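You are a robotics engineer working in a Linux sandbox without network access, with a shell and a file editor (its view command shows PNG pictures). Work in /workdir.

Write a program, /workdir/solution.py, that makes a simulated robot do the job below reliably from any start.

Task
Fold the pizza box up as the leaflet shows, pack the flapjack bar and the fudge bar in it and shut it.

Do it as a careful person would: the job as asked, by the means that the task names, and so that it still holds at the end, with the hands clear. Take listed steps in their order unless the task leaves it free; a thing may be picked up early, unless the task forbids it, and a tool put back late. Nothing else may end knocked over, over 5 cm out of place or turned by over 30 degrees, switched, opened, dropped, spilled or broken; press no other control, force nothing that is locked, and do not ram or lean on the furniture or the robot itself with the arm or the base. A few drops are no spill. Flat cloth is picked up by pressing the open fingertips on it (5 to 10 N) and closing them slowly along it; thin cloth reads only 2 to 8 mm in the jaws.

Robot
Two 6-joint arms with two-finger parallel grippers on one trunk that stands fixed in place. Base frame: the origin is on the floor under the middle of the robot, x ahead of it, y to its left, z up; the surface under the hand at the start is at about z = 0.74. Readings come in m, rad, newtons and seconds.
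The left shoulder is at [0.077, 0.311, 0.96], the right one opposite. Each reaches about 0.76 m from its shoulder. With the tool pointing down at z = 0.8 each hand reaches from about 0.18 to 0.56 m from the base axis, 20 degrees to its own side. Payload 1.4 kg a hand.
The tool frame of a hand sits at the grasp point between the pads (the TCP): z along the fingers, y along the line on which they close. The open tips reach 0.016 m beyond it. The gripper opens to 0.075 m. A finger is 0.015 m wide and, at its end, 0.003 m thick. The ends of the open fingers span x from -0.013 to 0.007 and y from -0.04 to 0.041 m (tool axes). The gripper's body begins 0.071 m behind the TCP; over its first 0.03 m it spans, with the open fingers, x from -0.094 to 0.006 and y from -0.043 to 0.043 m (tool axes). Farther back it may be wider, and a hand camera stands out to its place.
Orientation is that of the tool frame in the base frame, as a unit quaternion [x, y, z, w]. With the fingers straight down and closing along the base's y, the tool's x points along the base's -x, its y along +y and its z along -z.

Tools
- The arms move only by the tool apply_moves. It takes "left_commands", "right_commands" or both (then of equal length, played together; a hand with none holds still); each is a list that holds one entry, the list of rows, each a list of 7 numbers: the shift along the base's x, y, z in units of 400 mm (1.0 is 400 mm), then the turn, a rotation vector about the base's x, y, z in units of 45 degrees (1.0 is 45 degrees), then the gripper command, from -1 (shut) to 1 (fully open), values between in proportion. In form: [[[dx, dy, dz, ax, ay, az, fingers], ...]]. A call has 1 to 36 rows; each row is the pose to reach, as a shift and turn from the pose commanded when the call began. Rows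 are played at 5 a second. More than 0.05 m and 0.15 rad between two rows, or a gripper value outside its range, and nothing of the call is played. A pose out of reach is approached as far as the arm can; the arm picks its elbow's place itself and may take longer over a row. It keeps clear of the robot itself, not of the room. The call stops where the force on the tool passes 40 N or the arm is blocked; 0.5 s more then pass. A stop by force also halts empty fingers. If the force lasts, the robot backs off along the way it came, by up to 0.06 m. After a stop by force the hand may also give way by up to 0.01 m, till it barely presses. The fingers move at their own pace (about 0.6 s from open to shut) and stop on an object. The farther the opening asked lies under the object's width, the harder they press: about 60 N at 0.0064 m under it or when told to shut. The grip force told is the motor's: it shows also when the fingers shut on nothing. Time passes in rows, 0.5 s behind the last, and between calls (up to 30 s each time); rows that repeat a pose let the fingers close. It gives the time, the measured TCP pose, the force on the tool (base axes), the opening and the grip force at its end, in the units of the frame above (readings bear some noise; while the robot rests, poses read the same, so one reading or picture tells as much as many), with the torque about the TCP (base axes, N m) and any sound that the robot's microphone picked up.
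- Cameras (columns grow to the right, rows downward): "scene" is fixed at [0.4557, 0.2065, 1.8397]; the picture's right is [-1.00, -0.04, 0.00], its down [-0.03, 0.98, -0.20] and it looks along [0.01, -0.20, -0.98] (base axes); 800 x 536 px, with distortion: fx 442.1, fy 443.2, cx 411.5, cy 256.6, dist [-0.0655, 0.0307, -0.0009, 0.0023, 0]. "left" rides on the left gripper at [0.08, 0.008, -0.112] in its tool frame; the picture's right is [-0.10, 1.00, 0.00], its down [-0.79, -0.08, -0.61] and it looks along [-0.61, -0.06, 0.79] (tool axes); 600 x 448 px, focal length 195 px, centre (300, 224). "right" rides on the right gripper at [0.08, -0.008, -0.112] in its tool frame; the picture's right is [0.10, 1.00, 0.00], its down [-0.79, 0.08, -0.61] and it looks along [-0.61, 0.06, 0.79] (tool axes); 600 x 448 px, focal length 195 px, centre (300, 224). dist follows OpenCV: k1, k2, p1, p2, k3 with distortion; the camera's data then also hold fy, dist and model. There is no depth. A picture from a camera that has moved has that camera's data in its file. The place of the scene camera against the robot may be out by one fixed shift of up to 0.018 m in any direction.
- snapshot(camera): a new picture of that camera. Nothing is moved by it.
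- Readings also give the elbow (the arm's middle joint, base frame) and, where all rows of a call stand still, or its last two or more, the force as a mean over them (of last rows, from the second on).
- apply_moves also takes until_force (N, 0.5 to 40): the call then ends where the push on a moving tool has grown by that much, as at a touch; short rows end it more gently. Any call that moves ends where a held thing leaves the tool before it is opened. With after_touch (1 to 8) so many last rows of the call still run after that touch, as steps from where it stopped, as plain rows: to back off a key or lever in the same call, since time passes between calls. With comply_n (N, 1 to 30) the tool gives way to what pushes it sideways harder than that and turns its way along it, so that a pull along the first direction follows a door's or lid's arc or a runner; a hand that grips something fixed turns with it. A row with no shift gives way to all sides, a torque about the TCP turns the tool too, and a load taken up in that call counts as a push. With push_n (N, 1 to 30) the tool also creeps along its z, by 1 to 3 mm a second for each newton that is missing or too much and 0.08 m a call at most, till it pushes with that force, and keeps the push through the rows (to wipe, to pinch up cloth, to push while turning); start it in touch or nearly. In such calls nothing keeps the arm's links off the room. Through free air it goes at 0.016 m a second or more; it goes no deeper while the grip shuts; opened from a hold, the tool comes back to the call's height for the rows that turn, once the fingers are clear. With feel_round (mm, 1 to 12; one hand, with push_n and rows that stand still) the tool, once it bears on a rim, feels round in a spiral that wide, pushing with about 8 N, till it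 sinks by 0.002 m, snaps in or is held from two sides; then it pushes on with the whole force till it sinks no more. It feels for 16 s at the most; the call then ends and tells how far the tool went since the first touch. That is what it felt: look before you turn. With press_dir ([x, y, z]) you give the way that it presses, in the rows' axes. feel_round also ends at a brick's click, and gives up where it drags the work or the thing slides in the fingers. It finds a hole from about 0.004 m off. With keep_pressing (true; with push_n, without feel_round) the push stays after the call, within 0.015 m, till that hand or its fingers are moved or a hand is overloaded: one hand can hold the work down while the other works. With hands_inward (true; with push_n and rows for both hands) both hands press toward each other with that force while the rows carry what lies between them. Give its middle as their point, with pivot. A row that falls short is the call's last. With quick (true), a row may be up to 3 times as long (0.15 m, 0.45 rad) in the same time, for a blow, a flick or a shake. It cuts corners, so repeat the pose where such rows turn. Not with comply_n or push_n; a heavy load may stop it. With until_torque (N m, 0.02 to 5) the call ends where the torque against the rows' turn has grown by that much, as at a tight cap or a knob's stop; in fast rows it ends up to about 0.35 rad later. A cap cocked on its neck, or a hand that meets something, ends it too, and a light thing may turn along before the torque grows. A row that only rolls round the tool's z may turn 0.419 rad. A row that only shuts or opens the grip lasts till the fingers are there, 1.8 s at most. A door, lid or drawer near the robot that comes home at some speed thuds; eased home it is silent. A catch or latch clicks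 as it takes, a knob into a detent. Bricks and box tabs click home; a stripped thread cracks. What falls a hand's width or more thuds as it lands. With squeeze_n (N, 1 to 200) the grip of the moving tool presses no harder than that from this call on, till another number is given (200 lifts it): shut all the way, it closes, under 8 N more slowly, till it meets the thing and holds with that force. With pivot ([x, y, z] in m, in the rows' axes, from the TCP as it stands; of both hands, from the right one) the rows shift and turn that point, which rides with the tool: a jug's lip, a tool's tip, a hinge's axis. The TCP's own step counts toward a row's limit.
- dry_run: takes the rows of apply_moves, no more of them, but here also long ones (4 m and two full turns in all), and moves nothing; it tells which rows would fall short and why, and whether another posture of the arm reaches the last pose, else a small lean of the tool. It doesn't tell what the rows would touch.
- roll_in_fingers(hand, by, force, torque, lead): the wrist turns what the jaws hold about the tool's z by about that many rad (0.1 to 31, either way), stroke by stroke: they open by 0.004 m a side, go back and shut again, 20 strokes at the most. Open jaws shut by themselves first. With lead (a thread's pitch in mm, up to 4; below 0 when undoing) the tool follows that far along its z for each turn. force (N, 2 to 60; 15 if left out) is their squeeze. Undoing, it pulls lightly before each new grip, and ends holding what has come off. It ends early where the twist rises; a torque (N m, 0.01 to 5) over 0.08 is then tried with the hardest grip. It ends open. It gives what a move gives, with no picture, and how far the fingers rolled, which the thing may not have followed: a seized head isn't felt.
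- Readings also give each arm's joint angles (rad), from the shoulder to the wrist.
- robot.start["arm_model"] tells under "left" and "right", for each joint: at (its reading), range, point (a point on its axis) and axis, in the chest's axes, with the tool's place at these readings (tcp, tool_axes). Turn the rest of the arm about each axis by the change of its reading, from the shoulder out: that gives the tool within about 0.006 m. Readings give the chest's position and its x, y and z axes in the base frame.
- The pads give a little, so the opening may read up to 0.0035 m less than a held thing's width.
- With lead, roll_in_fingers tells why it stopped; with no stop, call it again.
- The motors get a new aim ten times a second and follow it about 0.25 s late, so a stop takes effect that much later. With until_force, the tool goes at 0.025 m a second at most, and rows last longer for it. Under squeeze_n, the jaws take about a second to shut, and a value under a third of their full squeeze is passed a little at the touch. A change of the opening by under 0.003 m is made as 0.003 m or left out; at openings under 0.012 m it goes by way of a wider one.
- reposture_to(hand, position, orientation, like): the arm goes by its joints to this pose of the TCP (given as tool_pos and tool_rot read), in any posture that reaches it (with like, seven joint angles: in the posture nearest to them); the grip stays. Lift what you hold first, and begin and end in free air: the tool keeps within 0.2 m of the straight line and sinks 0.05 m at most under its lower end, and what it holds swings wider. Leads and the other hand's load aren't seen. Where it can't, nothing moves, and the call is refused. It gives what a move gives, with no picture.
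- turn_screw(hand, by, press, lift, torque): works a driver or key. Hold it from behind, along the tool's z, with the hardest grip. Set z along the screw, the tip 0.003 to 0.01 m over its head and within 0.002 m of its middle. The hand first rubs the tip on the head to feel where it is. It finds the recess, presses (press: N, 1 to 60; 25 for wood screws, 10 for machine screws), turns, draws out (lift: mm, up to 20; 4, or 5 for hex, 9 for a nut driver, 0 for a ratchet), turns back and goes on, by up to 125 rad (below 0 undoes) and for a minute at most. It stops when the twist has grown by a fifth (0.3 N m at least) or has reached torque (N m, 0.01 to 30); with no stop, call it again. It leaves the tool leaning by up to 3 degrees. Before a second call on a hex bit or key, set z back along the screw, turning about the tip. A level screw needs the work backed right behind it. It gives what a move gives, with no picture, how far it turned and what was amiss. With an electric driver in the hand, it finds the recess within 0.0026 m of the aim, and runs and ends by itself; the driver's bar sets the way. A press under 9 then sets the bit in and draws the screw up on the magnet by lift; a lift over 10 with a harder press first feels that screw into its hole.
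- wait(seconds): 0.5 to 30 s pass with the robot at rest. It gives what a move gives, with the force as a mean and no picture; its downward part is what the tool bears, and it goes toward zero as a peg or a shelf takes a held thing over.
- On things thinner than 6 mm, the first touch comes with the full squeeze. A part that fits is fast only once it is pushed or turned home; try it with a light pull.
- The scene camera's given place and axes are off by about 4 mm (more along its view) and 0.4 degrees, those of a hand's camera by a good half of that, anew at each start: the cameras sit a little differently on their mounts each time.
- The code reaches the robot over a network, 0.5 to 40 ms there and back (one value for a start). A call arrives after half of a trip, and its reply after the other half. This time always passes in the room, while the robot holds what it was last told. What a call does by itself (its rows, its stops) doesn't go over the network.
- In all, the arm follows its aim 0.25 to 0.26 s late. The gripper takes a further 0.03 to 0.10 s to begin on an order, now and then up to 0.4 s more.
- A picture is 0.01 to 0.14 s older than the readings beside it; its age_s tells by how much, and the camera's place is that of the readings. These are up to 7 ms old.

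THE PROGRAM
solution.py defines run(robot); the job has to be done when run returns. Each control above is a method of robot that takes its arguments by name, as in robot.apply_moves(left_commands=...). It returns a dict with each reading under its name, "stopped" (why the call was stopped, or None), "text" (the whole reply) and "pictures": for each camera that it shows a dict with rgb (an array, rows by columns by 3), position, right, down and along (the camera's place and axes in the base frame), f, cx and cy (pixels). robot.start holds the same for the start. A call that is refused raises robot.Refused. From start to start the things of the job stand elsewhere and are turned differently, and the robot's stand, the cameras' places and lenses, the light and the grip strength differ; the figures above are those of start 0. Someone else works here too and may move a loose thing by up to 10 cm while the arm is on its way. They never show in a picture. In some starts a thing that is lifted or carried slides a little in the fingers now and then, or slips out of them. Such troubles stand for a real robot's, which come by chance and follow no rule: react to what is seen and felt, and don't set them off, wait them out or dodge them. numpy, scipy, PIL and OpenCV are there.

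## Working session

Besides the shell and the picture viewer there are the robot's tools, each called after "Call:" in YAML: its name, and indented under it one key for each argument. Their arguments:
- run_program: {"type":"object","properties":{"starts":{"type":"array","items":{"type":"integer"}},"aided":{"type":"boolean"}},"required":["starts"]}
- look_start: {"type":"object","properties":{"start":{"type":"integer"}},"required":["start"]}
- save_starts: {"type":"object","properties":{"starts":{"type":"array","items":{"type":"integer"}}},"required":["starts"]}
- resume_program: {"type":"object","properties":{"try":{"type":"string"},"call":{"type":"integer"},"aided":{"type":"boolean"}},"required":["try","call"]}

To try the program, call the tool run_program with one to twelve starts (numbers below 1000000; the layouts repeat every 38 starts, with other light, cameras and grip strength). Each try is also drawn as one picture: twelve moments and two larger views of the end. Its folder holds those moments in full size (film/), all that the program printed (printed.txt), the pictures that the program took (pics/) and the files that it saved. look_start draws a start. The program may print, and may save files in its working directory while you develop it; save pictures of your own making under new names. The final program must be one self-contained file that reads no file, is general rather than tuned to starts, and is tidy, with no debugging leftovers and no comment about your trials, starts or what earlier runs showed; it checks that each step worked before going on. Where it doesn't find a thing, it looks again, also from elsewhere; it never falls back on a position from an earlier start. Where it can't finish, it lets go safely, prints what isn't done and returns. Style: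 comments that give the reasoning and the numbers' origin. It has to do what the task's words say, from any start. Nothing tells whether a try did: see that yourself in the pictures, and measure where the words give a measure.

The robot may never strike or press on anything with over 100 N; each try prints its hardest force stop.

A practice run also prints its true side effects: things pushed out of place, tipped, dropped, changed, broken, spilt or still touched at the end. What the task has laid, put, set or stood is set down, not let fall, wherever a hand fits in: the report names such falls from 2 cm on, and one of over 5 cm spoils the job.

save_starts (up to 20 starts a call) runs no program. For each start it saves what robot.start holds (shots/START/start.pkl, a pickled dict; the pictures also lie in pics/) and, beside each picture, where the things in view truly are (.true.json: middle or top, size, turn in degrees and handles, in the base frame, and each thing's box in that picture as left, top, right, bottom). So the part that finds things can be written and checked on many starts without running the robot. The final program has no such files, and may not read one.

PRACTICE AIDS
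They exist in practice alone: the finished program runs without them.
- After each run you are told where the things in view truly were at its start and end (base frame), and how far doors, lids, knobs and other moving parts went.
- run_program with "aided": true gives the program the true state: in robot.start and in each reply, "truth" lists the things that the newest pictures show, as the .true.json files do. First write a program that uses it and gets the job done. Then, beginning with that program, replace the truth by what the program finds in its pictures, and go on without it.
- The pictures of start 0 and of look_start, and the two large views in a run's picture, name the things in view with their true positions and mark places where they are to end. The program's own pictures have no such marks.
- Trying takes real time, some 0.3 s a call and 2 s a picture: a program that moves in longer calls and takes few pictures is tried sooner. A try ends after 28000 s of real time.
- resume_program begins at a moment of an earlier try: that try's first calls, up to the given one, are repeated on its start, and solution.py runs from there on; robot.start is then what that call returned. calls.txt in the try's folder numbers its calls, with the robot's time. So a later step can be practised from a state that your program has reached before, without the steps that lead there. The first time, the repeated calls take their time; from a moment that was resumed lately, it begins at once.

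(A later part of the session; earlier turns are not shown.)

```bash
cd /workdir; sed -n 150,290p src/f_fold.py; cat src/g_place.py
```

```text
    def keys(h,sign,along,pitch,lean):
        J=Jaws(st,crease,h,sign,along,pitch); first=scoop_pose(J,L,now,now,lean,gap=9)
        return [(first.but(Z*45),cards[0],()),(first,cards[0],touch),(scoop_pose(J,L,min(goal,100),now,lean),cards[1],touch),(scoop_pose(J,L,goal,now,lean),cards[2],touch)]
    def plan(h,part):
        def score(sign,along,pitch,lean): return rate(b,h,keys(h,sign,along,pitch,lean))-0.06*abs(pitch)-0.05*abs(lean+12)-0.2*max(45-now+lean,0)
        value,how=search(score,[1,-1],part,(-40,40),(-30,15),draws=draws//2)
        lo,hi=(-75,125 if st.ang['front']<5 else 60) if name[0]=='s' else (-290,-165)
        return value,[h]+how,keys(h,*how),((max(how[1]-reach,lo),min(how[1]+reach,hi)),(-68,68),0)
    cuts=np.linspace(*span,4); reach=110 if name[0]=='s' else 60
    return best_pair(b,st,[plan(h,tuple(cuts[i:i+2])) for h in HANDS for i in range(3)],draws)
def scoop(b,name,plan,goal,force=0,seconds=5):
    """Push a flap that stands ajar round to `goal` and keep it there, while the other hand holds the box."""
    _,(*how,lean),hold=plan; h=how[0]; crease,L,_=FLAPS[name]; take_hold(b,h,hold)
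    st=b.est.box(); now=st.ang[name]; b.travel(h,scoop_pose(Jaws(st,crease,*how),L,now,now,lean,gap=9).but(Z*45))
    st=observe(b,h); J=Jaws(st,crease,*how); begin=now=max(st.ang[name],0); free=min(goal,130)
    def pose(a,**k): return scoop_pose(J,L,a,now,lean,**k)
    def pushing(a): return pose(a,force=(np.interp(a,[25,60],[2,0]),np.interp(a,[0,90,150],[1,2.5,4])*min(0.3+(a-now)/40,1)))
    shift=follow(b,h,[pose(now,gap=9)],step=14)
    for end in([85] if begin<70<95<free else [])+[free]:
        rows=[pushing(a) for a in np.linspace(begin,end,int(abs(end-begin)/8)+2)]; shift=follow(b,h,rows,shift*0.7,most=12); begin=end; rep(b,h,'at%d'%end)
    if goal>free:
        rows=[pushing(a) for a in np.linspace(free,goal,4)[1:]]
        if force: b.go(h,*(pt.but(shift*[1,1,0],f=(-0.3*J.out-Z)*force*k/3) for k,pt in enumerate(rows,1)),step=6,again=1)
        else: settle(b,h,rows[-1],follow(b,h,rows,shift*0.7,step=6,most=12),most=14)
    b.wait(seconds); rep(b,h,'held')
    back=min(max(rest_angle(goal),now),85); b.go(h,*[pose(a,force=(0,(a-100)/15)) for a in(130,105) if a<goal],pose(back,gap=6),pose(back,gap=6).but(Z*50),step=14,again=1,carry_on=True)
    ears=[n for n in HINGES if PANELS[n][0]==name]
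    review(b,h,{name:(max(now-5,20),105),**{n:(-45,5) if st.ang[n]<30 and force else (st.ang[n]-6,st.ang[n]+6) for n in ears}})
# ---------------------------------------------------------------- the ears
SHUT=BALLS[BALLS[:,4]!=0]
EAR_ARM=43.
def ear_touch(st,name,angle,h,tilt,side,roll,low,twist):
    """Shut fingers against the outer face of an ear: the fingertip's place, the tool's axes, the way to push, and where on the ear they bear (from its crease, above the side's)."""
    su,sv=(1 if name[0]=='f' else -1),(1 if name[-1]=='+' else -1)
    R=rot(Z,-su*sv*twist*(angle-70))@leaning(h,st.c+st.R@[88.2*su,86.6*sv,0],tilt,side,roll)
    F,t=with_angles(st,{name:angle}).frames()[name]; L=(SHUT[:,:3]-TIP+4*X)@R.T@F; r=SHUT[:,3]
    along,up=EAR_ARM+su*L[:,0],low+sv*L[:,1]
    deep=np.where((along<60+0.7*r)&(up<51+0.7*r),L[:,2]+r,-99); i=deep.argmax(); soft=np.exp((deep-deep[i])/2)
    return t+F@[(88.2+EAR_ARM)*su,(86.6+low)*sv,-deep[i]-THICK/2],R,unit(F[:,2]*[1,1,0]),soft@along/soft.sum(),soft@up/soft.sum(),deep[i]
def ear_pose(st,name,angle,*how,gap=0,up=0,push=0):
    p,R,n=ear_touch(st,name,angle,*how)[:3]
    return Pt(p-n*gap+Z*up,R,0,TIP-4*X,n*push)
def plan_ear(b,st,name,goal=142,draws=100):
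    touch=(name,); start=st.ang[name]; half=(start+goal)/2; cards=[Card(with_angles(st,{name:a})) for a in(start,half,goal)]
    def keys(*how): return [(ear_pose(st,name,start,*how,gap=9,up=55),cards[0],()),(ear_pose(st,name,start+8,*how),cards[0],touch),(ear_pose(st,name,half,*how),cards[1],touch),(ear_pose(st,name,goal,*how),cards[2],touch)]
    def tipping(*how):
        """A push high on the ear and near its crease tips the side wall instead of folding the ear."""
        bear=np.array([ear_touch(st,name,a,*how)[3:] for a in(20,130)])
        return [9,4]@np.maximum(bear[:,1]/np.maximum(bear[:,0],10)-0.8,0)+0.25*np.maximum(bear[:,2]-12,0).sum()
    def plan(h):
        score,how=search(lambda *x:rate(b,h,keys(h,*x))-tipping(h,*x)-0.04*np.hypot(*x[:2]),(-20,45),(-35,35),(-100,100),(18,30),(0,0.9),draws=draws)
        return score,[h]+how,keys(h,*how),RIM if st.ang['front']>60 else ((-125,60) if name[0]=='f' else (-60,125),(-65,65),0)
    return best_pair(b,st,[plan(h) for h in HANDS],draws)
def fold_ear(b,name,plan,goal,seconds):
    """Sweep an ear round to `goal` with shut fingers, while the other hand holds the box."""
    _,how,hold=plan; h=how[0]; side=PANELS[name][0]; take_hold(b,h,hold)
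    st=b.est.box(); b.travel(h,ear_pose(st,name,st.ang[name],*how,gap=9,up=55)); st=observe(b,h); start=st.ang[name]
    def pose(a,**k): return ear_pose(st,name,a,*how,**k)
    rows=b.path(h,[pose(start,gap=9,up=55),pose(start,gap=9),pose(start)],step=14)
    rows+=[pose(a,push=0.5+1.5*a/140,up=np.interp(a,[0,70,140],[0,6,-5])) for a in np.linspace(start,goal,int((goal-start)/10)+2)[1:]]
    shift=follow(b,h,rows,step=15,most=12); rep(b,h,'swept'); settle(b,h,rows[-1],shift,most=12); b.wait(seconds); rep(b,h,'held')
    b.go(h,*(pose(a,push=1) for a in(140,120) if a<goal-10),pose(100),pose(80,gap=3),pose(80,gap=3,up=55),step=14,again=1,carry_on=True)
    sides={side:(st.ang[side]-13,st.ang[side]+3)} if not b.locked else {}
    review(b,h,{name:(max(start-5,50),110),**sides},{name:(start-5,max(start+5,55)),**sides})
# ---------------------------------------------------------------- the front wall
def curled(total):
    """The three creases of the front as the inner wall goes round."""
    front=np.interp(total,[35,70,110,150,180,210,270],[0,10,42,72,82,87,90]); top=min(0.52*(total-front),90)
    return {'front':front,'top':top,'inner':total-front-top}
def curl_pose(J,total,scoop,gap=0,squeeze=0):
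    a=curled(total); under=max(total,104+scoop); over=np.interp(total,[170,270],[16,24])
    tip=arc(53,a['front'])+arc(6.9,a['front']+a['top'])+arc(52.3,total)-arc(over,under)+arc(np.interp(total,[100,170],[3.5,1.3]),under-90)
    if tip[1]<0.5: tip+=arc((0.5-tip[1])/np.sin(np.radians(under)),under)
    force=[np.interp(total,[30,70,110,148,180,210,240,270],v) for v in([0,-2.3,-2.4,-1.3,0,-0.5,-2.5,-2.5],[0,0.8,-0.8,-2.2,-4.5,-6,-5,-3])]
    lean=np.interp(total,[85,140,215,270],[scoop,-15,-15,0])
    wall=(1.3-tip@arc(1,a['front']-90))/np.cos(np.radians(lean+90-a['front']))
    w=np.interp(total,[100,150],[0,62]) if total<165 else min(wall+np.interp(total,[165,205],[24,0]),62)
    return J.pose(-1,tip+[gap,0],lean,w,force,w-squeeze)
ROLLED={'front':90,'top':80,'inner':100,'side+':89,'side-':89,'fear+':90,'fear-':90}
def about(angles,spread): return {n:(a-spread,a+spread) for n,a in angles.items()}
def plan_press(b,st,h,other,draws=100):
    st=with_angles(st,ROLLED); return plan_hold(b,st,h,((86,86),(-68,68),52),[Card(st)],obstacle(other),draws)
def wedged(st): return st.ang['front']>75 and st.ang['front']+bend(st,'inner')>215
def plan_roll(b,st,draws=100):
    touch=('front','top','inner','fear+','fear-'); now=min(st.ang['front']+bend(st,'inner'),215); stages=[a for a in(110,165,215,270) if a>now]
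    cards=[Card(st)]+[Card(with_angles(st,curled(a))) for a in stages]
    def keys(h,sign,along,pitch,scoop):
        J=Jaws(st,'front',h,sign,along,pitch); first=roll_start(J,st,scoop)
        return [(first.but(Z*50),cards[0],()),(first,cards[0],touch)]+[(curl_pose(J,a,scoop),c,touch) for a,c in zip(stages,cards[1:])]
    def plan(h,span):
        score,how=search(lambda *x:rate(b,h,keys(h,*x))-0.1*abs(x[2])-0.1*(x[3]+40),[1,-1],span,(-40,40),(-40,-22),draws=draws*2//3)
        if score>-15: score=min(score,plan_press(b,st,OTHER[h],b.balls(h,keys(h,*how)[-1][0]),draws//2)[0]+3)
        return score,[h]+how,keys(h,*how),((-42,10),(-65,65),0)
    return best_pair(b,st,[plan(h,span) for h in HANDS for span in((-45,-20),(20,45))],draws)
def roll_start(J,st,scoop):
    """Where the fingers begin: before the inner wall's edge, or astride the wall if an earlier go has left it standing."""
    if st.ang['front']<30: return curl_pose(J,st.ang['front']+bend(st,'inner'),scoop,gap=18).but(f=(0,0,0))
    if wedged(st): return J.pose(1,(14,45),-10,68)
    return curl_pose(J,118,scoop,gap=18).but(f=(0,0,0))
def roll_over(b,plan):
    """Carry the inner wall's edge up, over the ears and down, then seat its tabs."""
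    _,(*how,scoop),hold=plan; h=how[0]; take_hold(b,h,hold)
    st=b.est.box(); b.travel(h,roll_start(Jaws(st,'front',*how),st,scoop).but(Z*50)); st=observe(b,h)
    J=Jaws(st,'front',*how); last=min(st.ang['front']+bend(st,'inner'),118); heard=b.clicks
    shift=follow(b,h,[roll_start(J,st,scoop)],step=14)
    for a in() if wedged(st) else(80,115,148,180,205):
        if a>last: shift=follow(b,h,[curl_pose(J,t,scoop) for t in np.linspace(last,a,6)[1:]],shift*0.7,step=8 if a<100 else 3,most=12,squeeze_n=20); rep(b,h,str(a)); last=a
    shift=shift*[1,1,0]
    b.go(h,*(J.pose(1,(1.3,z),lean,w,(-2,-7)).but(shift) for w,z,lean in((32,36,-10),(25,26,-5),(20,18,0))),step=3,again=3,carry_on=True,squeeze_n=20); rep(b,h,'down')
    seat_tabs(b,h,J,shift,max(heard+1,2))
    if b.clicks>=heard+2: b.locked=True; review(b,h,about(ROLLED,1)); return
    loose={n:(72,92) for n in ROLLED if n[-1] in'+-'}
    st=review(b,h,*({**loose,**about(dict(zip(('front','top','inner'),a)),spread)} for a,spread in(((89,78,100),5),((86,60,88),10),((50,40,55),14),((25,25,35),14))))
    b.locked=b.clicks>=2 and st.ang['front']+bend(st,'inner')>258
def seat_tabs(b,h,J,shift,clicks):
    """Squeeze the double wall until the tabs are over their slots, and have the other hand press them in."""
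    pt=J.pose(1,(1.3,16),0,9).but(shift/2,grip=0); b.go(h,*[pt]*6,again=2,carry_on=True,squeeze_n=55); rep(b,h,'hard')
    middle=J.place(b.here(h).point(J.tip))[0]; g=OTHER[h]; clamp=J.pose(0,(middle,10),0,9,(0,-8)); walled=5<b.width(h)<16
    for n,a in ROLLED.items(): b.est.expect(n,a,2)
    try:
        if walled:
            b.go(h,clamp,clamp,clamp,again=1,carry_on=True,squeeze_n=200); rep(b,h,'eased')
            let_go(b,g); value,how=plan_press(b,b.est.box(),g,b.balls(h),200); log('press %.0f'%value,I(how))
            b.est.loosen(place=5,yaw=1.5); b.travel(g,hold_pose(b.est.box(),g,*how,up=35)); st=observe(b,g,steady=False)
            for u in(86,88.5,83.5):
                over=hold_pose(st,g,u,*how[1:],up=7); shift=settle(b,g,over,follow(b,g,[over],step=14,most=10),most=10)*[1,1,0]
                for f in(15,30):
                    pt=hold_pose(st,g,u,*how[1:],press=f).but(shift); b.go(g,pt,pt,pt,again=1); rep(b,g,str(f))
                b.wait(1.5)
                if b.clicks<clicks: b.go(h,*[clamp.but(w=14)]*3,again=1,carry_on=True); rep(b,h,'loose')
                if b.clicks>=clicks: break
                b.go(h,*[clamp]*3); b.go(g,over)
            b.go(g,over,over.but(Z*45))
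    finally:
        b.go(h,J.pose(0,(middle,16),0,26),J.pose(0,(middle,85),0,30),step=14,again=2,carry_on=True,squeeze_n=200)
# ---------------------------------------------------------------- moving the box about
SIDES=('side+','side-')
def wall_pose(st,name,h,sign,along,pitch,slant,w=30,up=0):
    """The jaws astride a standing wall, 17 mm down from its top."""
    a=st.ang[name]; return Jaws(st,name,h,sign,along,pitch).pose(0,arc(36,a)+[0,up],a-90+slant,w)
def handles(st): return [n for n in SIDES if st.ang[n]>50]
def plan_shift(b,st,goal,draws=100):
    """The best grip on a side wall for the way to the goal, or for as much of it as one grip can do."""
    here=place_of(st); best=(-np.inf,)
    for part in(1,0.7,0.45,0.25):
        states=[st,placed(st,here+way(here,goal)*part)]; cards=[Card(s) for s in states]
        def score(name,*how):
            keys=[(wall_pose(s,name,*how,up=up),c,(name,)) for up in(0,45) for s,c in zip(states,cards)]
            return rate(b,how[0],keys)-0.05*abs(how[3])-0.25*abs(how[4])-0.03*abs(how[2])
        value,how=search(score,handles(st),list(HANDS),[1,-1],(-55,55),(-45,45),(-15,20),draws=2*draws)
        best=max(best,(min(value,3)+part,how,part),key=lambda f:f[0])
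        if value>3: break
    return best
def drag(b,h,start,end,press):
    """Slide a thing under the fingertips, which grip better than the table does (friction 0.7 or more against 0.55). Returns how far they went."""
    shift=follow(b,h,[start.but(Z*14)],step=14); push=(0.55*unit(end.point()-start.point())-Z)*press
    down=start.but(shift*0.7,f=-Z*press); b.go(h,down,down,step=6); before=b.here(h).point(start.at); rep(b,h,'on')
    last=end.but(shift*0.7,f=push); b.go(h,down.but(f=push),last,last,step=12); moved=b.here(h).point(start.at)-before; rep(b,h,'dragged')
    b.go(h,end.but(Z*5),end.but(Z*60),step=14); return moved
def plan_slide(b,st,goal,draws=100):
    """The flat blank is slid by the middle of its area, 65 mm behind the middle of the floor, so that it hardly turns."""
    there=placed(st,[*goal[:2],place_of(st)[2]]); cards=[Card(st),Card(there)]
    def score(h,u,v,*lean):
        keys=[(hold_pose(s,h,u,v,0,*lean,up=up),c,('base','back')) for up in(0,50) for s,c in zip((st,there),cards)]
        return rate(b,h,keys)-0.05*np.hypot(*lean[:2])-0.01*abs(lean[2])-0.1*np.hypot(u+65,v)
    return *search(score,list(HANDS),(-120,0),(-50,50),(-20,45),(-30,30),(-100,100),draws=2*draws),there
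def slide_blank(b,goal):
    value,(h,u,v,*lean),there=plan_slide(b,b.est.box(),goal); log('slide',I(place_of(b.est.box())),'->',I(goal),'%.0f'%value,h,I([u,v,*lean]))
    if value<-8: raise Stuck('no hand can slide the blank')
    make_way(b,OTHER[h]); b.travel(h,hold_pose(b.est.box(),h,u,v,0,*lean,up=60)); st=observe(b,h)
    moved=drag(b,h,*(hold_pose(s,h,u,v,0,*lean) for s in(st,there)),9)
    b.est.locate(place_of(st)+moved*[1,1,0],12); review(b,h,{})
def shift_box(b,goal):
    """Slide the box to the goal by a side wall."""
    if not handles(b.est.box()): return slide_blank(b,goal)
    for _ in range(4):
        st=b.est.box()
        if np.linalg.norm(way(place_of(st),goal)*[1,1,3])<20: return
        value,how,part=plan_shift(b,st,goal); h=how[1]; log('shift',I(place_of(st)),'->',I(goal),fmt((value,how)),how[0],part)
        if value<-8: raise Stuck('no hand can take the box by a wall')
        let_go(b,h); make_way(b,OTHER[h]); b.travel(h,wall_pose(st,*how,w=45,up=45))
        st=observe(b,h); here=place_of(st); change=way(here,goal)*part; grasp=wall_pose(st,*how); shut=grasp.but(w=0)
        b.go(h,wall_pose(st,*how,w=45,up=45),grasp,step=14,free=True); b.play({h:between(grasp,shut,4)+[shut]*3},squeeze_n=12); rep(b,h,'grasp')
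        states=[placed(st,here+change*t) for t in np.linspace(0,1,int(np.linalg.norm(change*[1,1,4])/14)+2)]
        arrived=b.play({h:[wall_pose(s,*how,w=0,up=4) for s in states]+[wall_pose(states[-1],*how,w=0)]*2}); rep(b,h,'there')
        end=states[-1] if arrived else min(states,key=lambda s:np.linalg.norm(wall_pose(s,*how).tcp-b.here(h).tcp))
        b.go(h,wall_pose(end,*how,w=30),wall_pose(end,*how,w=45,up=45),step=12,squeeze_n=200,again=1,carry_on=True)
        b.est.locate(place_of(end),7); review(b,h,{})
def rim_points(st):
    """Points along all edges of the card, in the box's own frame."""
    F=frames(st.ang); return np.array([F[NAMES[int(i)]][1]+F[NAMES[int(i)]][0][:,:2]@(u,v) for i,u,v,_,_ in SAMP[::4]])
def elbow_room(b,points,place):
    """How far (mm) the card at this place keeps from the chest, the leaflet and each bar, and from hanging too far over the table's edge."""
    P=points@rot(Z,place[2]).T+[*place[:2],TABLE]; solid=beyond(P,b.room.solids()).min(0); edge=b.room.on_table(P)
    return np.r_[solid-[10,20,10,10][:len(solid)],edge.min()+65,edge[points[:,0]>-95].min()+25]
def find_place(b,st,step,now):
    """A place to which the box can be slid and where the step has more room than `now`. The likeliest places are tried first."""
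    here=place_of(st); points=rim_points(st); tight=np.minimum(elbow_room(b,points,here)-3,0); best=(now+3,None); tried=[]
    places=PLACES if handles(st) else PLACES[PLACES[:,2]==60]*[1,1,0]+here*Z
    for place in places[np.argsort(step.unease(places)+(0.01 if handles(st) else 0.1)*np.linalg.norm((places-here)*[1,1,2],axis=1))]:
        if any(np.linalg.norm((place-p)*[1,1,2.5])<38 for p in tried+[here]) or elbow_room(b,points,place).min()<0: continue
        if any((elbow_room(b,points,here+way(here,place)*t)<tight).any() for t in(0.5,0.25,0.75,0.12,0.37,0.62,0.87)): continue
        tried.append(place); best=max(best,(step.plan(b,placed(st,place),70)[0],place),key=lambda f:f[0])
        if best[0]>=step.good+(len(tried)<4) and best[1] is not None or len(tried)>=16: break
    log('  places',len(tried),'best %.0f'%best[0])
    return best[1]
PLACES=np.stack(np.meshgrid(np.arange(320,581,15.),np.arange(-230,71,15.),np.arange(15,126,7.5)),-1).reshape(-1,3)
def unease(u,middle,spread):
    """Ranks places by how far the box's point `u` along its length, and its heading, are from the middle of a region where the planners find most room."""
    def rank(places):
        a=np.radians(places[:,2]); return (((places+u*np.c_[np.cos(a),np.sin(a),0*a]-middle)/spread)**2).sum(1)
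    return rank
FOR_TRAY,FOR_WINGS,FOR_LID=unease(0,(415,-70,75),(45,110,40)),unease(-240,(365,-150,55),(40,70,28)),unease(0,(430,-50,90),(80,120,15))
```

```bash
cd /workdir; cat src/h_lid.py src/i_bars.py
```

```text
# ---------------------------------------------------------------- the back wall and the lid
def raised(total): return {'back':min(total,90),'lid':max(total-90,0)}
def wing_pose(st,total,goal,name,h,sign,reach,first,last,w=24,out=0,pull=0):
    """The jaws astride a standing wing. They close along the back crease, so the wing may pivot between the pads as the lid rises."""
    F,t=with_angles(st,{**raised(total),name:90}).frames()[name]; p=t+F@[-144.6-reach-pull,np.sign(PANELS[name][1][1])*(82+26),0]
    y=st.R[:,1]*sign; R=rot(st.R[:,1],first+(last-first)*total/goal)@np.array([cross(y,-Z),y,-Z]).T
    return Pt(p-R[:,2]*out,R,w,(-3,0,4),-F[:,0]*pull/3)
def plan_raise(b,st,goal,draws=100):
    stages=(0,goal/2,goal); cards=[Card(with_angles(st,raised(a))) for a in stages]
    def keys(name,*how):
        return [(wing_pose(st,0,goal,name,*how,w=36,out=50),cards[0],()),*((wing_pose(st,a,goal,name,*how,w=10),c,(name,'flap')) for a,c in zip(stages,cards)),(wing_pose(st,goal*0.55,goal,name,*how,w=30,out=50),Card(with_angles(st,raised(goal*0.55))),())]
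    def plan(h):
        score,(name,*how)=search(lambda name,*x:rate(b,h,keys(name,h,*x))-0.2*x[3]-0.03*x[2],['wing+','wing-'],[1,-1],(100,138),(-35,15),(-15,45),draws=2*draws)
        return score,[h,name]+how,keys(name,h,*how),RIM
    return best_pair(b,st,[plan(h) for h in HANDS],draws)
def raise_lid(b,plan,goal):
    """Crease the back wall: lift the lid by a wing, keep it up, and let it back until the crease is slack."""
    _,(h,name,*how),hold=plan; take_hold(b,h,hold)
    def pose(a,**k): return wing_pose(st,a,goal,name,h,*how,**k)
    st=b.est.box(); b.travel(h,pose(0,w=36,out=50)); st=observe(b,h)
    shift=follow(b,h,[pose(0,w=36,out=25)],step=14); shift=follow(b,h,[pose(0,w=30)],shift*0.8,step=10); shut=pose(0,w=0).but(shift*0.5)
    b.go(h,shut,shut,shut,shut,step=3,squeeze_n=8); rep(b,h,'grasp'); last=0
    for a in np.linspace(0,goal,5)[1:]:
        if b.width(h)<1.2: break
        shift=follow(b,h,[pose(t,w=0,pull=4) for t in np.linspace(last,a,6)[1:]],shift*0.7,step=14,most=14); last=a; rep(b,h,'%.0f'%a)
    else: b.wait(5)
    b.go(h,*(pose(a,w=0,pull=2) for a in np.linspace(last,last*0.55,10)[1:]),step=16,again=1,carry_on=True); rep(b,h,'back')
    b.go(h,pose(last*0.55,w=26),pose(last*0.55,w=30,out=50),step=14,squeeze_n=200,again=1,carry_on=True)
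    review(b,h,{'back':(5,45),'lid':(-5,5)},{'back':(-2,8),name:(40,100)})
def lid_pose(J,total,lean,gap=0,push=0):
    """Shut fingers behind the lid: under its front edge at first, then sliding down to its middle."""
    face=max(total,104+lean)
    tip=arc(53,min(total,90))+arc(173,total)-arc(np.interp(total,[10,40,70,115],[32,40,42,93]),face)+arc(1.3+3*np.cos(np.radians(face-90-lean)),face-90)
    return J.pose(0,(tip[0]+gap,max(tip[1],5)),lean,0,arc(push,total+90))
def overhang(st):
    """How far outside the lid the fingers must come down: beyond the flap, and beyond a back wall that leans out."""
    back,total=np.radians([st.ang['back'],min(lid_angle(st),90)])
    return 38+45*max(np.cos(np.radians(lid_angle(st)+st.ang['flap'])),0)+53*max(np.cos(back)-np.cos(total),0)
def lid_angle(st): return st.ang['back']+st.ang['lid']
def plan_swing(b,st,h,draws=100):
    now=min(lid_angle(st),140); stages=[a for a in(70,115,138) if a>now-6]; cards=[Card(st)]+[Card(with_angles(st,raised(a))) for a in stages]
    def keys(sign,along,pitch,lean):
        J=Jaws(st,'back',h,sign,along,pitch); first=lid_pose(J,now-6,lean,gap=overhang(st))
        return [(first.but(Z*65),cards[0],()),(first,cards[0],())]+[(lid_pose(J,a,lean),c,NAMES) for a,c in zip(stages,cards[1:])]
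    score,how=search(lambda *x:rate(b,h,keys(*x))-0.1*abs(x[1])-0.03*abs(x[2])-0.3*abs(x[3]+40),[1,-1],(-30,30),(-45,45),(-48,-32),draws=2*draws)
    value=min(score,plan_tuck(b,st,OTHER[h],obstacle(b.balls(h,lid_pose(Jaws(st,'back',h,*how[:3]),165,how[3]))),draws//2)[0]) if score>-15 else score
    return value,[h]+how,keys(*how),RIM
def plan_shut(b,st,draws=100): return best_pair(b,st,[plan_swing(b,st,h,draws) for h in HANDS],draws)
def tuck_pose(J,rise,flap,arm,gap=0,push=0):
    """Shut fingers on the flap's outer face, `arm` from its crease, while the lid stands `rise` degrees above level."""
    tip=[-183.2,53]+arc(173,rise)+arc(arm,rise-flap)+arc(3.8+gap,rise-flap+90)
    return J.pose(0,tip,-16,0,arc(-push,rise-flap+90))
def plan_tuck(b,st,h,other,draws=150):
    now=st.ang['flap']; stages=((21,now,34),(21,111,29),(11,101,29)); cards=[Card(with_angles(st,{**raised(180-e),'flap':a})) for e,a,_ in stages]
    def score(sign,along,pitch):
        J=Jaws(st,'front',h,sign,along,pitch)
        keys=[(tuck_pose(J,*stages[0],gap=25),cards[0],())]+[(tuck_pose(J,*a),c,('flap','lid','top','inner','front')) for a,c in zip(stages,cards)]
        return rate(b,h,keys,other)-0.15*abs(along)-0.05*abs(pitch)
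    return search(score,[1,-1],(-25,25),(-45,45),draws=draws)
def shut_lid(b,plan):
    """Swing the lid over with one hand, turn its flap down with the other, and press it home."""
    _,(*how,lean),hold=plan; h=how[0]; g=OTHER[h]; take_hold(b,h,hold)
    st=b.est.box(); b.travel(h,lid_pose(Jaws(st,'back',*how),min(lid_angle(st),140)-6,lean,gap=overhang(st)).but(Z*65))
    st=observe(b,h); K=Jaws(st,'back',*how); now=min(lid_angle(st),140)-6
    def pose(a,**k): return lid_pose(K,a,lean,**k)
    shift=follow(b,h,[pose(now,gap=overhang(st))],step=14); shift=follow(b,h,[pose(now)],shift*0.7,step=10); rep(b,h,'under')
    for a in(40,70,115,138,159):
        if a>150: b.holding.pop(g); pt=b.aim[g].but(f=(0,0,0)); b.go(g,pt,pt.but(st.R@[15,0,10]),pt.but(st.R@[60,0,40]),step=20)
        if a>now: shift=follow(b,h,[pose(t,push=1) for t in np.linspace(now,a,int((a-now)/5)+2)[1:]],shift*0.7,step=14 if a<150 else 7,most=10); now=a; rep(b,h,str(a))
    for n,a in raised(159).items(): b.est.expect(n,a,3)
    b.est.loosen(place=4,yaw=1.5,creases=1.5); ends=[{'back':(40,92),'lid':(15,75),'flap':(25,75)},{'back':(84,92),'lid':(70,86),'flap':(20,100)},{'back':(5,50),'lid':(-5,20)}]
    try: tuck_flap(b,g,lambda a,push:pose(a,push=push).but(shift)); ends.insert(0,{'back':(86,91),'lid':(87,95),'flap':(86,92)})
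    except Stuck as why: log('tuck:',why); b.go(h,*(pose(a) for a in range(150,100,-10)),step=14)
    b.go(h,b.aim[h].but(Z*3,f=(0,0,0)),b.aim[h].but(Z*75,f=(0,0,0)),step=10); b.wait(5); review(b,h,*ends)
def tuck_flap(b,g,lid):
    """While the other hand keeps the lid 21 degrees open, push the flap upright; then both go down until the front wall has it."""
    h=OTHER[g]; st=b.est.box(); value,how=plan_tuck(b,st,g,obstacle(b.balls(h),b.balls(h,lid(170,0)))); log('tuck',fmt((value,how)))
    b.travel(g,tuck_pose(Jaws(st,'front',g,*how),21,st.ang['flap'],34,gap=30))
    st=observe(b,g,steady=False); J=Jaws(st,'front',g,*how); rise=180-lid_angle(st); now=st.ang['flap']
    pt=tuck_pose(J,rise,now,34,gap=6); shift=settle(b,g,pt,follow(b,g,[pt],step=12)); rep(b,g,'on')
    def pose(t): return tuck_pose(J,rise,now+(rise+90-now)*t,34-5*t,gap=-3*t,push=0.5+3.5*t)
    for t in(0.5,1):
        shift=follow(b,g,[pose(k) for k in np.linspace(t-0.5,t,4)],shift*0.8,step=5,most=10); rep(b,g,str(t))
    shift=settle(b,g,pose(1),shift,most=12); rep(b,g,'set'); steps=np.linspace(rise,11,6)[1:]
    b.play({g:[tuck_pose(J,e,e+90,29,gap=-3,push=4).but(shift) for e in steps],h:[lid(180-e,2) for e in steps]},again=1); rep(b,g,'in'); rep(b,h,'in')
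    b.go(h,lid(174,3),step=3); rep(b,h,'deeper')
    b.go(g,tuck_pose(J,11,101,29,gap=6).but(Z*3),tuck_pose(J,11,101,29,gap=40).but(Z*40),step=10)
    pt=lid(180,9); b.go(h,pt,pt,pt,step=3,again=1); rep(b,h,'home'); b.wait(4); b.go(h,lid(178,0),step=10)
# ---------------------------------------------------------------- the bars
def bar_pose(place,floor,h,sign,along,pitch,slant,w,up=0):
    """The jaws across a bar that lies at (x, y, heading), the lower fingertip 3 mm above what it lies on."""
    a=heading(place[2]); y=cross(Z,a)*sign; R=rot(a,slant)@rot(y,pitch)@np.array([cross(y,-Z),y,-Z]).T
    low=(SHUT[:,:3]@R[2]+SHUT[:,4]*BAR[1]/2*R[2,1]-SHUT[:,3]).min(); at=np.array([-2.,0,9])
    return Pt([*(place[:2]+a[:2]*along),floor+3-low+at@R[2]+up],R,w,at)
def in_box(st,place):
    """A place in the room as seen in the box's frame."""
    return np.array([*((np.array([*place[:2],0])-st.c)@st.R)[:2],place[2]-place_of(st)[2]])
def in_room(st,spot): return np.array([*(st.c+st.R@[*spot[:2],0])[:2],spot[2]+place_of(st)[2]])
def bar_rim(place,wider=0):
    """Points round a bar's outline at the table's height."""
    corners=np.array(rectangle(BAR[0],BAR[1]+2*wider)[0]); P=np.linspace(corners,np.roll(corners,1,0),5).reshape(-1,2)
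    return np.c_[P,0*P[:,0]]@rot(Z,place[2]).T+[*place[:2],TABLE]
def to_walls(spot):
    """The least distance from a bar in the box to a wall; the rolled front takes 10 mm off the floor."""
    P=bar_rim(spot); return min(82-P[:,0].max(),87+P[:,0].min(),85-abs(P[:,1]).max())
def free_slots(b):
    """Places for a bar, side by side with the other one, with 12 mm between them for a finger. 34 mm off the middle leaves as much room to the wall."""
    def free(spot): return all(beyond(bar_rim(spot,12),block([*p[:2],TABLE],p[2],BAR/2)).min()>0 for p in b.packed.values())
    slots=([(*arc(off,a)-[2,0],a+90) for off in(34,39,44)] for a in(0,90,180,270))
    return [spot for row in slots for spot in list(filter(free,row))[:1]]
def plan_bar(b,st,name,draws=100):
    card=Card(st); lies=np.array(b.room.bars[name],float); slots=free_slots(b); floor=TABLE+THICK
    def score(h,slot,flip,*how):
        goal=in_room(st,slot)+[0,0,flip]; m=np.inf
        for pt,touch in((bar_pose(lies,TABLE,h,*how,OPEN),('base','lid','back')),(bar_pose(goal,floor,h,*how,60),('base',)),(bar_pose(goal,floor,h,*how,60,up=75),()),(bar_pose(lies,TABLE,h,*how,OPEN,up=40),())):
            m=min(m,b.spare(h,pt,card,touch,bar=name))
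            if m<-15: break
        return min(m,8)-0.04*abs(how[2])-0.3*abs(how[3])-0.15*abs(how[1])
    return max((search(score,[h],slots,[0,180],[1,-1],(-25,25),(-60,60),(-12,12),draws=2*draws) for h in HANDS),key=lambda f:f[0])
def note_bar(b,name,place):
    """Book a bar as packed if it lies well inside the box and leaves room for the other one."""
    spot=in_box(b.est.box(),place); b.room.bars.pop(name,None); b.packed[name]=spot
    if to_walls(spot)<5 or len(b.packed)<2 and not free_slots(b): del b.packed[name]; b.room.bars[name]=place
def seek_bar(b,name):
    """Look for a bar with the scene camera, then with a hand's camera where it was last."""
    for g in HANDS: make_way(b,g)
    def views():
        yield from scene_views(b)
        for place in filter(np.any,[b.room.bars.get(name,0),place_of(b.est.box())]):
            h=min(HANDS,key=lambda h:abs(shoulder(h)[1]-place[1])); go_to_view(b,h,np.array([*place[:2],TABLE])); yield b.look(h); make_way(b,h)
    for vw in views():
        score,*place=find_bar(vw,name); log('seek',name,'%.2f'%score,I(place),tbar(name))
        if score>0.42: return note_bar(b,name,place)
    raise Stuck('the %s bar was not found'%name)
def draw_poses(place,h,along,bearing,far,*lean):
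    """Shut fingertips on top of a bar, and the same `far` mm nearer to the shoulder."""
    p=np.array([*place[:2],TABLE+BAR[2]])+heading(place[2])*along; R=leaning(h,p,*lean); at=TIP-X*10*ramp(R[2,0],-0.1,0.1)
    return [Pt(p+heading(azimuth(shoulder(h)-p)+bearing)*d,R,0,at) for d in(0,far)]
def plan_draw(b,st,name,draws=100):
    """A bar pulled by a point near one end swings round behind it, into line with the arm, which suits the grasp."""
    card=Card(st); lies=np.array(b.room.bars[name],float); rim=(rim_points(st)@st.R.T+st.c)*[1,1,0]+Z*TABLE
    def score(h,*how):
        start,end=draw_poses(lies,h,*how); m=min(b.spare(h,pt,card,(),bar=name) for pt in(start,end,start.but(Z*35)))
        if m<-15: return m
        P=np.linspace(start.point(),end.point(),4)[1:]-Z*BAR[2]-heading(lies[2])*how[0]/2
        free=min(cdist(P,rim).min(),beyond(P,b.room.solids(name)).min(),b.room.on_table(P).min())-62
        return min(m,6)+0.3*min(free,0)-0.06*max(np.linalg.norm((P[-1]-shoulder(h))[:2])-540,0)-0.05*abs(abs(how[0])-25)-0.02*how[2]
    return max((search(score,[h],(-38,38),(-60,60),(50,180),(15,60),(-35,35),(-112,112),draws=3*draws) for h in HANDS),key=lambda f:f[0])
def draw_bar(b,name):
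    """Bring a bar that is too far off for a grasp nearer. 4 N on its top leaves no dent."""
    value,(h,*how)=plan_draw(b,b.est.box(),name); log('draw %.0f'%value,h,I(how)); let_go(b,h); make_way(b,OTHER[h])
    b.travel(h,draw_poses(b.room.bars[name],h,*how)[0].but(Z*40))
    if sight_bar(b,h,name): b.room.bars[name]+=drag(b,h,*draw_poses(b.room.bars[name],h,*how),4)*[1,1,0]; seek_bar(b,name)
def sight_bar(b,h,name):
    """Measure the bar's place from the hand above it. False if it has been moved, so that the plan no longer holds."""
    score,*place=find_bar(b.look(h),name); lies=np.array(b.room.bars[name],float); log('bar %.2f'%score,I(place),I(lies),tbar(name))
    if score<0.42: seek_bar(b,name); return False
    change=way(lies,place); change[2]=(change[2]+90)%180-90; b.room.bars[name]=lies+change
    return np.linalg.norm(change*[1,1,2])<30
def pack_bar(b,name):
    """Take a bar across its width with 5 N, which leaves no dent, and set it down in the box."""
    plan=plan_bar(b,b.est.box(),name); log(fmt(plan))
    if plan[0]<0.5 and b.tries['pack the '+name]<4: return draw_bar(b,name)
    h,slot,flip,*how=plan[1]; let_go(b,h); make_way(b,OTHER[h]); lies=np.array(b.room.bars[name],float)
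    def pick(w,**k): return bar_pose(lies,TABLE,h,*how,w,**k)
    def put(w,**k): return bar_pose(in_room(b.est.box(),slot)+[0,0,flip],TABLE+THICK,h,*how,w,**k)
    def held(): return abs(b.width(h)-BAR[1])<7
    def carry(*pts,step=14): return b.go(h,*(pt.but(grip=30) for pt in pts),step=step) and held()
    b.travel(h,pick(OPEN,up=60))
    if not sight_bar(b,h,name): return
    lies=b.room.bars[name]
    shift=follow(b,h,[pick(OPEN,up=25)],step=14); follow(b,h,[pick(OPEN)],shift*0.8,step=10); rep(b,h,'down')
    b.go(h,pick(54),step=5); b.go(h,*[pick(48).but(grip=30)]*6,squeeze_n=5); rep(b,h,'grip'); del b.room.bars[name]
    if not held(): b.go(h,pick(OPEN),step=12,squeeze_n=200)
    elif carry(pick(48,up=100)) and carry(*b.route(h,put(48,up=100))[1],step=30):
        b.est.see(b.look(h)); rep(b,h,'over')
        if carry(put(48,up=75),put(48,up=12),put(48,up=-3),put(48,up=-3),step=10) or b.here(h).tcp[2]<TABLE+35:
            rep(b,h,'set'); b.go(h,put(60),put(60),step=12,squeeze_n=200)
    if b.aim[h].grip<40 and held(): carry(pick(48,up=100),pick(48,up=-3),pick(48,up=-3)); b.go(h,pick(60),pick(60),step=12,squeeze_n=200)
    b.go(h,b.aim[h].but(Z*max(TABLE+95-b.aim[h].point()[2],0),w=60),step=12,squeeze_n=200,again=1,carry_on=True); b.room.bars[name]=lies
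    vw=b.look(h); b.est.see(vw); score,*place=find_bar(b.est.view(h,vw.pic,vw.tool),name); log('bar %.2f'%score,I(in_box(b.est.box(),place)),I(slot),tbar(name))
    if score>0.42: note_bar(b,name,place)
    else: seek_bar(b,name)
```

```bash
cd /workdir; cat src/j_job.py dev/dbg.py; ls dev
```

```text
# ---------------------------------------------------------------- the job
# plan(body, state, draws) gives (worth, ...); do(body, plan) carries it out; a plan worth less than `good` asks for a better place; `unease` ranks the places.
Step=namedtuple('Step','name plan do good unease')
EARS,WINGS=('bear+','bear-','fear+','fear-'),('wing+','wing-')
def pinching(name,least,most,good,unease):
    return Step('pinch '+name,lambda b,st,draws:plan_pinch(b,st,name,draws),lambda b,plan:fold_flap(b,name,plan[1],least,most),good,unease)
def scooping(verb,name,unease,goal,force,seconds):
    return Step(verb+name,lambda b,st,draws:plan_scoop(b,st,name,goal,draws),lambda b,plan:scoop(b,name,plan,goal,force,seconds),8,unease)
def sweeping(verb,name,unease,goal,seconds):
    return Step(verb+name,lambda b,st,draws:plan_ear(b,st,name,goal,draws),lambda b,plan:fold_ear(b,name,plan,goal,seconds),7,unease)
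def next_step(b):
    """The first thing that is still to be done. An angle that is aimed for is eased by 2 degrees with each go, down to what will just do."""
    st=b.est.box(); a=st.ang
    def lacks(step,name,aim,least): return a[name]<max(aim-2*b.tries[step+name],least)
    if not b.locked:
        if not handles(st): return pinching(max(SIDES,key=lambda n:plan_pinch(b,st,n)[0]+a[n]-3*b.tries['pinch '+n]),52,145,0,FOR_TRAY)
        for n in SIDES:
            if a[n]<23: return pinching(n,23,145,8,FOR_TRAY)
        for n in SIDES:
            if max(a['fear'+n[-1]],a['bear'+n[-1]])<30 and lacks('crease ',n,83,76): return scooping('crease ',n,FOR_TRAY,150,24,4)
        for n in EARS:
            if lacks('turn ',n,*((84,74) if n[0]=='b' else (76,70))): return sweeping('turn ',n,FOR_TRAY,*((160,4) if n[0]=='b' else (142,2)))
        if a['front']+bend(st,'inner')<24: return pinching('inner',24,78,-6,FOR_TRAY)
        for n in SIDES:
            if not wedged(st) and lacks('true ',n,85,79): return scooping('true ',n,FOR_TRAY,102,0,1)
        return Step('roll the front',plan_roll,roll_over,7,FOR_TRAY)
    if lid_angle(st)<11:
        for n in EARS[:2]:
            if lacks('true ',n,88,82): return sweeping('true ',n,FOR_TRAY,166,4)
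        for n in WINGS:
            if a[n]<23: return pinching(n,23,145,8,FOR_WINGS)
        for n in WINGS:
            if lacks('crease ',n,89,83): return scooping('crease ',n,FOR_WINGS,158,0,5)
        if a['flap']<27: return pinching('flap',27,80,7,FOR_LID)
        return Step('raise the back',lambda b,st,draws:plan_raise(b,st,80,draws),lambda b,plan:raise_lid(b,plan,80),5,FOR_LID)
    for n in BARS:
        if n not in b.room.bars and n not in b.packed: return Step('find the '+n,lambda b,st,draws:(0,),lambda b,plan:seek_bar(b,n),0,None)
        if n not in b.packed: return Step('pack the '+n,lambda b,st,draws:(0,),lambda b,plan:pack_bar(b,n),0,None)
    if lid_angle(st)<174 or a['flap']<80: return Step('shut the lid',plan_shut,shut_lid,8,FOR_LID)
def take_step(b,step):
    """Plan the step, move the box first if that gives the hands more room, and do it."""
    st=b.est.box(); plan=step.plan(b,st,100)
    if -40<plan[0]<step.good: plan=max(plan,step.plan(b,st,220),key=lambda f:f[0])
    if plan[0]<step.good and b.tries['shift for '+step.name]<2:
        log(step.name,'only %.0f'%plan[0]); b.tries['shift for '+step.name]+=1; place=find_place(b,st,step,plan[0])
        if place is not None: return shift_box(b,place)
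    b.tries[step.name]+=1; told(b,step,plan)
    if plan[0]<-14: raise Stuck('there is no room for it')
    step.do(b,plan)
def come_clear(b):
    """End all pushing and lift both hands off the work."""
    for h in HANDS:
        let_go(b,h); pt=b.here(h)
        if pt.point(TIP)[2]<TABLE+70: pt=pt.but(w=max(pt.w,20)); b.go(h,pt,pt.but(Z*(TABLE+80-pt.point(TIP)[2])),step=14,squeeze_n=200,again=1,carry_on=True)
def do_job(b):
    """Returns what could not be done, or None."""
    survey(b); lost=False; troubles=0
    while troubles<25:
        try:
            if lost: lost=False; refind(b)
            step=next_step(b)
            if step is None: return None
            if b.tries[step.name]>=6: break
            take_step(b,step)
        except Stuck as why: log('STUCK',why); troubles+=1; lost=isinstance(why,Lost); come_clear(b)
    return next_step(b).name
def run(robot):
    b=Body(robot); work(b)
def work(b):
    try: left=do_job(b)
    except(Stuck,b.robot.Refused) as why: left=str(why)
    come_clear(b)
    for h in HANDS:
        if b.room: b.play({h:b.route(h,rest_pose(h))[1]},squeeze_n=200)
    print('Not done: %s, and what follows it.'%left if left else 'The box is folded, packed and shut.')
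import pickle,builtins,os,time
np.set_printoptions(suppress=True,linewidth=200,precision=1)
TRUE={'front':'front wall','top':'wall top','inner':'inner wall','back':'back wall','lid':'lid','flap':'lid flap','side+':'right side','side-':'left side','fear+':'right front ear','fear-':'left front ear','bear+':'right back ear','bear-':'left back ear','wing+':'right lid wing','wing-':'left lid wing'}
_f=open('out.txt','w')
def log(*a): builtins.print(*a,file=_f,flush=True)
def I(v): return ','.join('%.0f'%x for x in np.ravel(v)).replace('-0','0')
def I1(v): return ','.join('%.1f'%x for x in np.ravel(v))
def fmt(r): return '%.0f:'%r[0]+','.join(x[0] if isinstance(x,str) else I(x) for x in r[1])
def tdict(r): return {t['name'].replace('pizza box ',''):t for t in r.get('truth',[])}
def tang(r):
    T=tdict(r); return {n:T[m]['now'] for n,m in TRUE.items() if m in T}
def truth_state(r):
    T=tdict(r)
    if 'pizza box' not in T: return None
    c=np.array(T['pizza box']['centre'])*1000; a=T['pizza box']['yaw']-90
    st=State([c[0],c[1],740],rot(Z,a),tang(r)); st.tilt=T['pizza box']['tilt']
    A=[];Bq=[]
    for n in('front','back','side+','side-'):
        if TRUE[n] in T: A.append([*PANELS[n][1],0]); Bq.append(np.array(T[TRUE[n]]['pivot'])*1000)
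    if len(A)>=3 and st.tilt<1:
        A=np.array(A+[[0,0,0]]);Bq=np.array(Bq+[c]); a=A[:,0]+1j*A[:,1]; b=Bq[:,0]+1j*Bq[:,1]
        th=np.angle(((b-b.mean())*np.conj(a-a.mean())).sum()); cc=b.mean()-a.mean()*np.exp(1j*th)
        st.c[:2]=cc.real,cc.imag; st.R=turn([0,0,th])
    return st
_was={}; _shot=[None]; _cnt=[0]; _priors=[]
def tell(r): _shot[0]=r; _priors.clear()
def tstr(r):
    st=truth_state(r); out=[]
    for k,v in tang(r).items():
        if abs(v-_was.get(k,0))>=1.5: out.append('%s=%.0f'%(k,v)); _was[k]=v
    if st:
        B=np.r_[st.c[:2],azimuth(st.R[:,0])]
        if (abs(B-_was.get('B',0))>[4,4,2]).any(): out.append('B'+I(B)); _was['B']=B
        if st.tilt: out.append('TILT%s'%st.tilt)
    return ' '.join(out)
def rep(b,h,tag='',at=None):
    st=b.est.box(); me=b.here(h); aim=b.aim[h]; at=aim.at if at is None else at
    loc=lambda p:(p-st.c)@st.R
    log('   ',tag,h[0],I(loc(me.point(at))),'e',I(loc(me.point(at))-loc(aim.point(at)) if getattr(b,'err_t',0)!=b.last['time_s'] else -b.err@st.R),'F',I(np.array(b.last[h+'_force'])@st.R),'w%.0f/%.0f'%(b.width(h),b.last[h+'_finger_force']),'|',tstr(b.last))
def draw(st,vw,sc=1):
    im=cv2.resize(vw.pic['rgb'][...,::-1],None,fx=sc,fy=sc); A=measure(st,vw,st.frames(),3)
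    if A is None: return im
    E,q,n,idx,sil,ppm,d,good=A
    for qq,s,g in zip(q,sil,good): cv2.circle(im,tuple(int(x) for x in (qq+0.5)*sc),1,((255,0,0) if s else (255,255,0)) if g else (0,0,255),-1)
    return im
_STD=('stops so far','stopped in row','time_s','left_','right_','chest','right joints','left joints')
_note0=Body.note
def _note(s):
    _note0(s)
    x=[l for l in s.last['text'].split('\n') if not l.startswith(_STD)]
    if x or s.last['stopped']: log('   !!',(s.last['stopped'] or '').replace('the force on the tool passed its','').replace('; the commanded p','|')[11:62],[l.replace('hand out of reach, approached as far as the arm can','OOR')[:130] for l in x] or '')
Body.note=_note
_see0=Belief.see
def _see(s,vw,*a,**k):
    _priors.append((s.x.copy(),s.P.copy(),a,k)); return _see0(s,vw,*a,**k)
Belief.see=_see
def record(b,vw,seen):
    _cnt[0]+=1; st=b.est.box(); T=truth_state(_shot[0]); bad=[]
    vw.p,vw.R=b.est.camera(vw.name,vw.pic,vw.tool,b.est.x)
    if T:
        d=way(place_of(T),place_of(st))
        if (abs(d)>[9,9,2]).any(): bad.append('B'+I(d))
    bad+=['%s:%.0f~%.0f'%(n,st.ang[n],b.est.doubt(n)) for n,a in tang(_shot[0]).items() if abs(st.ang[n]-a)>(4.5 if n not in('top','inner') else 12)]
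    im=draw(st,vw); cv2.putText(im,'v%d'%_cnt[0],(250,16),0,0.55,(0,255,255),1); cv2.imwrite('v%03d_%s.jpg'%(_cnt[0],vw.name),im,[1,80])
    pickle.dump((vw.name,{**vw.pic,'rgb':cv2.imencode('.png',vw.pic['rgb'])[1]},vw.tool,[(x,P.astype(np.float32),a,k) for x,P,a,k in _priors[:3]],T and(place_of(T),T.ang)),open('v%03d.pkl'%_cnt[0],'wb'))
    log('  v%d%s'%(_cnt[0],vw.name[0]),{True:'',False:'FAIL',None:'none'}[seen],'%.2f/%d'%(vw.share,vw.count),tstr(_shot[0]) if T else '~'+bstr(st),'ERR '+' '.join(bad) if bad else '')
_bel={}
def bstr(st):
    out=[]
    for k,v in st.ang.items():
        if abs(v-_bel.get(k,0))>=2.5: out.append('%s=%.0f'%(k,v)); _bel[k]=v
    if (abs(place_of(st)-_bel.get('B',0))>[5,5,2]).any(): out.append('B'+I(place_of(st))); _bel['B']=place_of(st)
    return ' '.join(out)
_n=[0]
def told(b,step,plan):
    log('#%s'%step.name,fmt(plan) if len(plan)>1 and plan[1] else plan[0],'hold '+I(plan[2]) if len(plan)>2 and plan[2] else '','t%.0f cpu%.0f'%(b.last['time_s'],time.process_time()))
_take0=take_step
def take_step(b,step):
    _n[0]+=1; save(b,str(_n[0])); log('@%d %s'%(_n[0],b.last['time_s'])); _take0(b,step)
def save(b,name):
    d={k:v for k,v in b.__dict__.items() if k not in('robot','last','vw')}; est=d.pop('est'); aim=d.pop('aim'); d['room']=d['room'].__dict__
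    pickle.dump((d,est.__dict__,{h:a.__dict__ for h,a in aim.items()}),open('ck_%s.pkl'%name,'wb'))
def load(robot,path):
    b=Body.__new__(Body); d,e,aim=pickle.load(open(path,'rb')); b.__dict__.update(d); b.robot=robot; b.last=robot.start
    r=Room.__new__(Room); r.__dict__.update(b.room); b.room=r
    b.est=Belief.__new__(Belief); b.est.__dict__.update(e); b.aim={}
    for h,a in aim.items(): b.aim[h]=Pt.__new__(Pt); b.aim[h].__dict__.update(a)
    return b
def resume(robot,run,n):
    global survey
    import glob
    b=load(robot,glob.glob('/workdir/runs/%03d_*'%run)[0]+'/ck_%d.pkl'%n); survey=lambda b:None; _n[0]=n-1; return b
def tbar(name):
    t=tdict(_shot[0]).get(name+' bar'); return 'true '+I([*np.array(t['centre'])*1000,t['yaw'],t.get('tilt',0)]) if t else ''
bound.pkl
brief.sh
chain.py
ck.py
dbg.py
dry.py
e.py
ed.py
fit.py
geo.py
layouts.pkl
leaf.py
lib.py
map0.log
map0.pkl
map1.log
map1.pkl
maps.py
mk.sh
model.py
mont.py
off.py
show.sh
src_old
t1.py
t10.py
t11.py
t12.py
t13.py
t14.py
t15.py
t16.py
t17.py
t18.py
t19.py
t2.py
t20.py
t21.py
t22.py
t23.py
t3.py
t4.py
t5.py
t6.py
t7.py
t8.py
t9.py
tile.py
tmpl.py
top.py
true.py
undef.py
```

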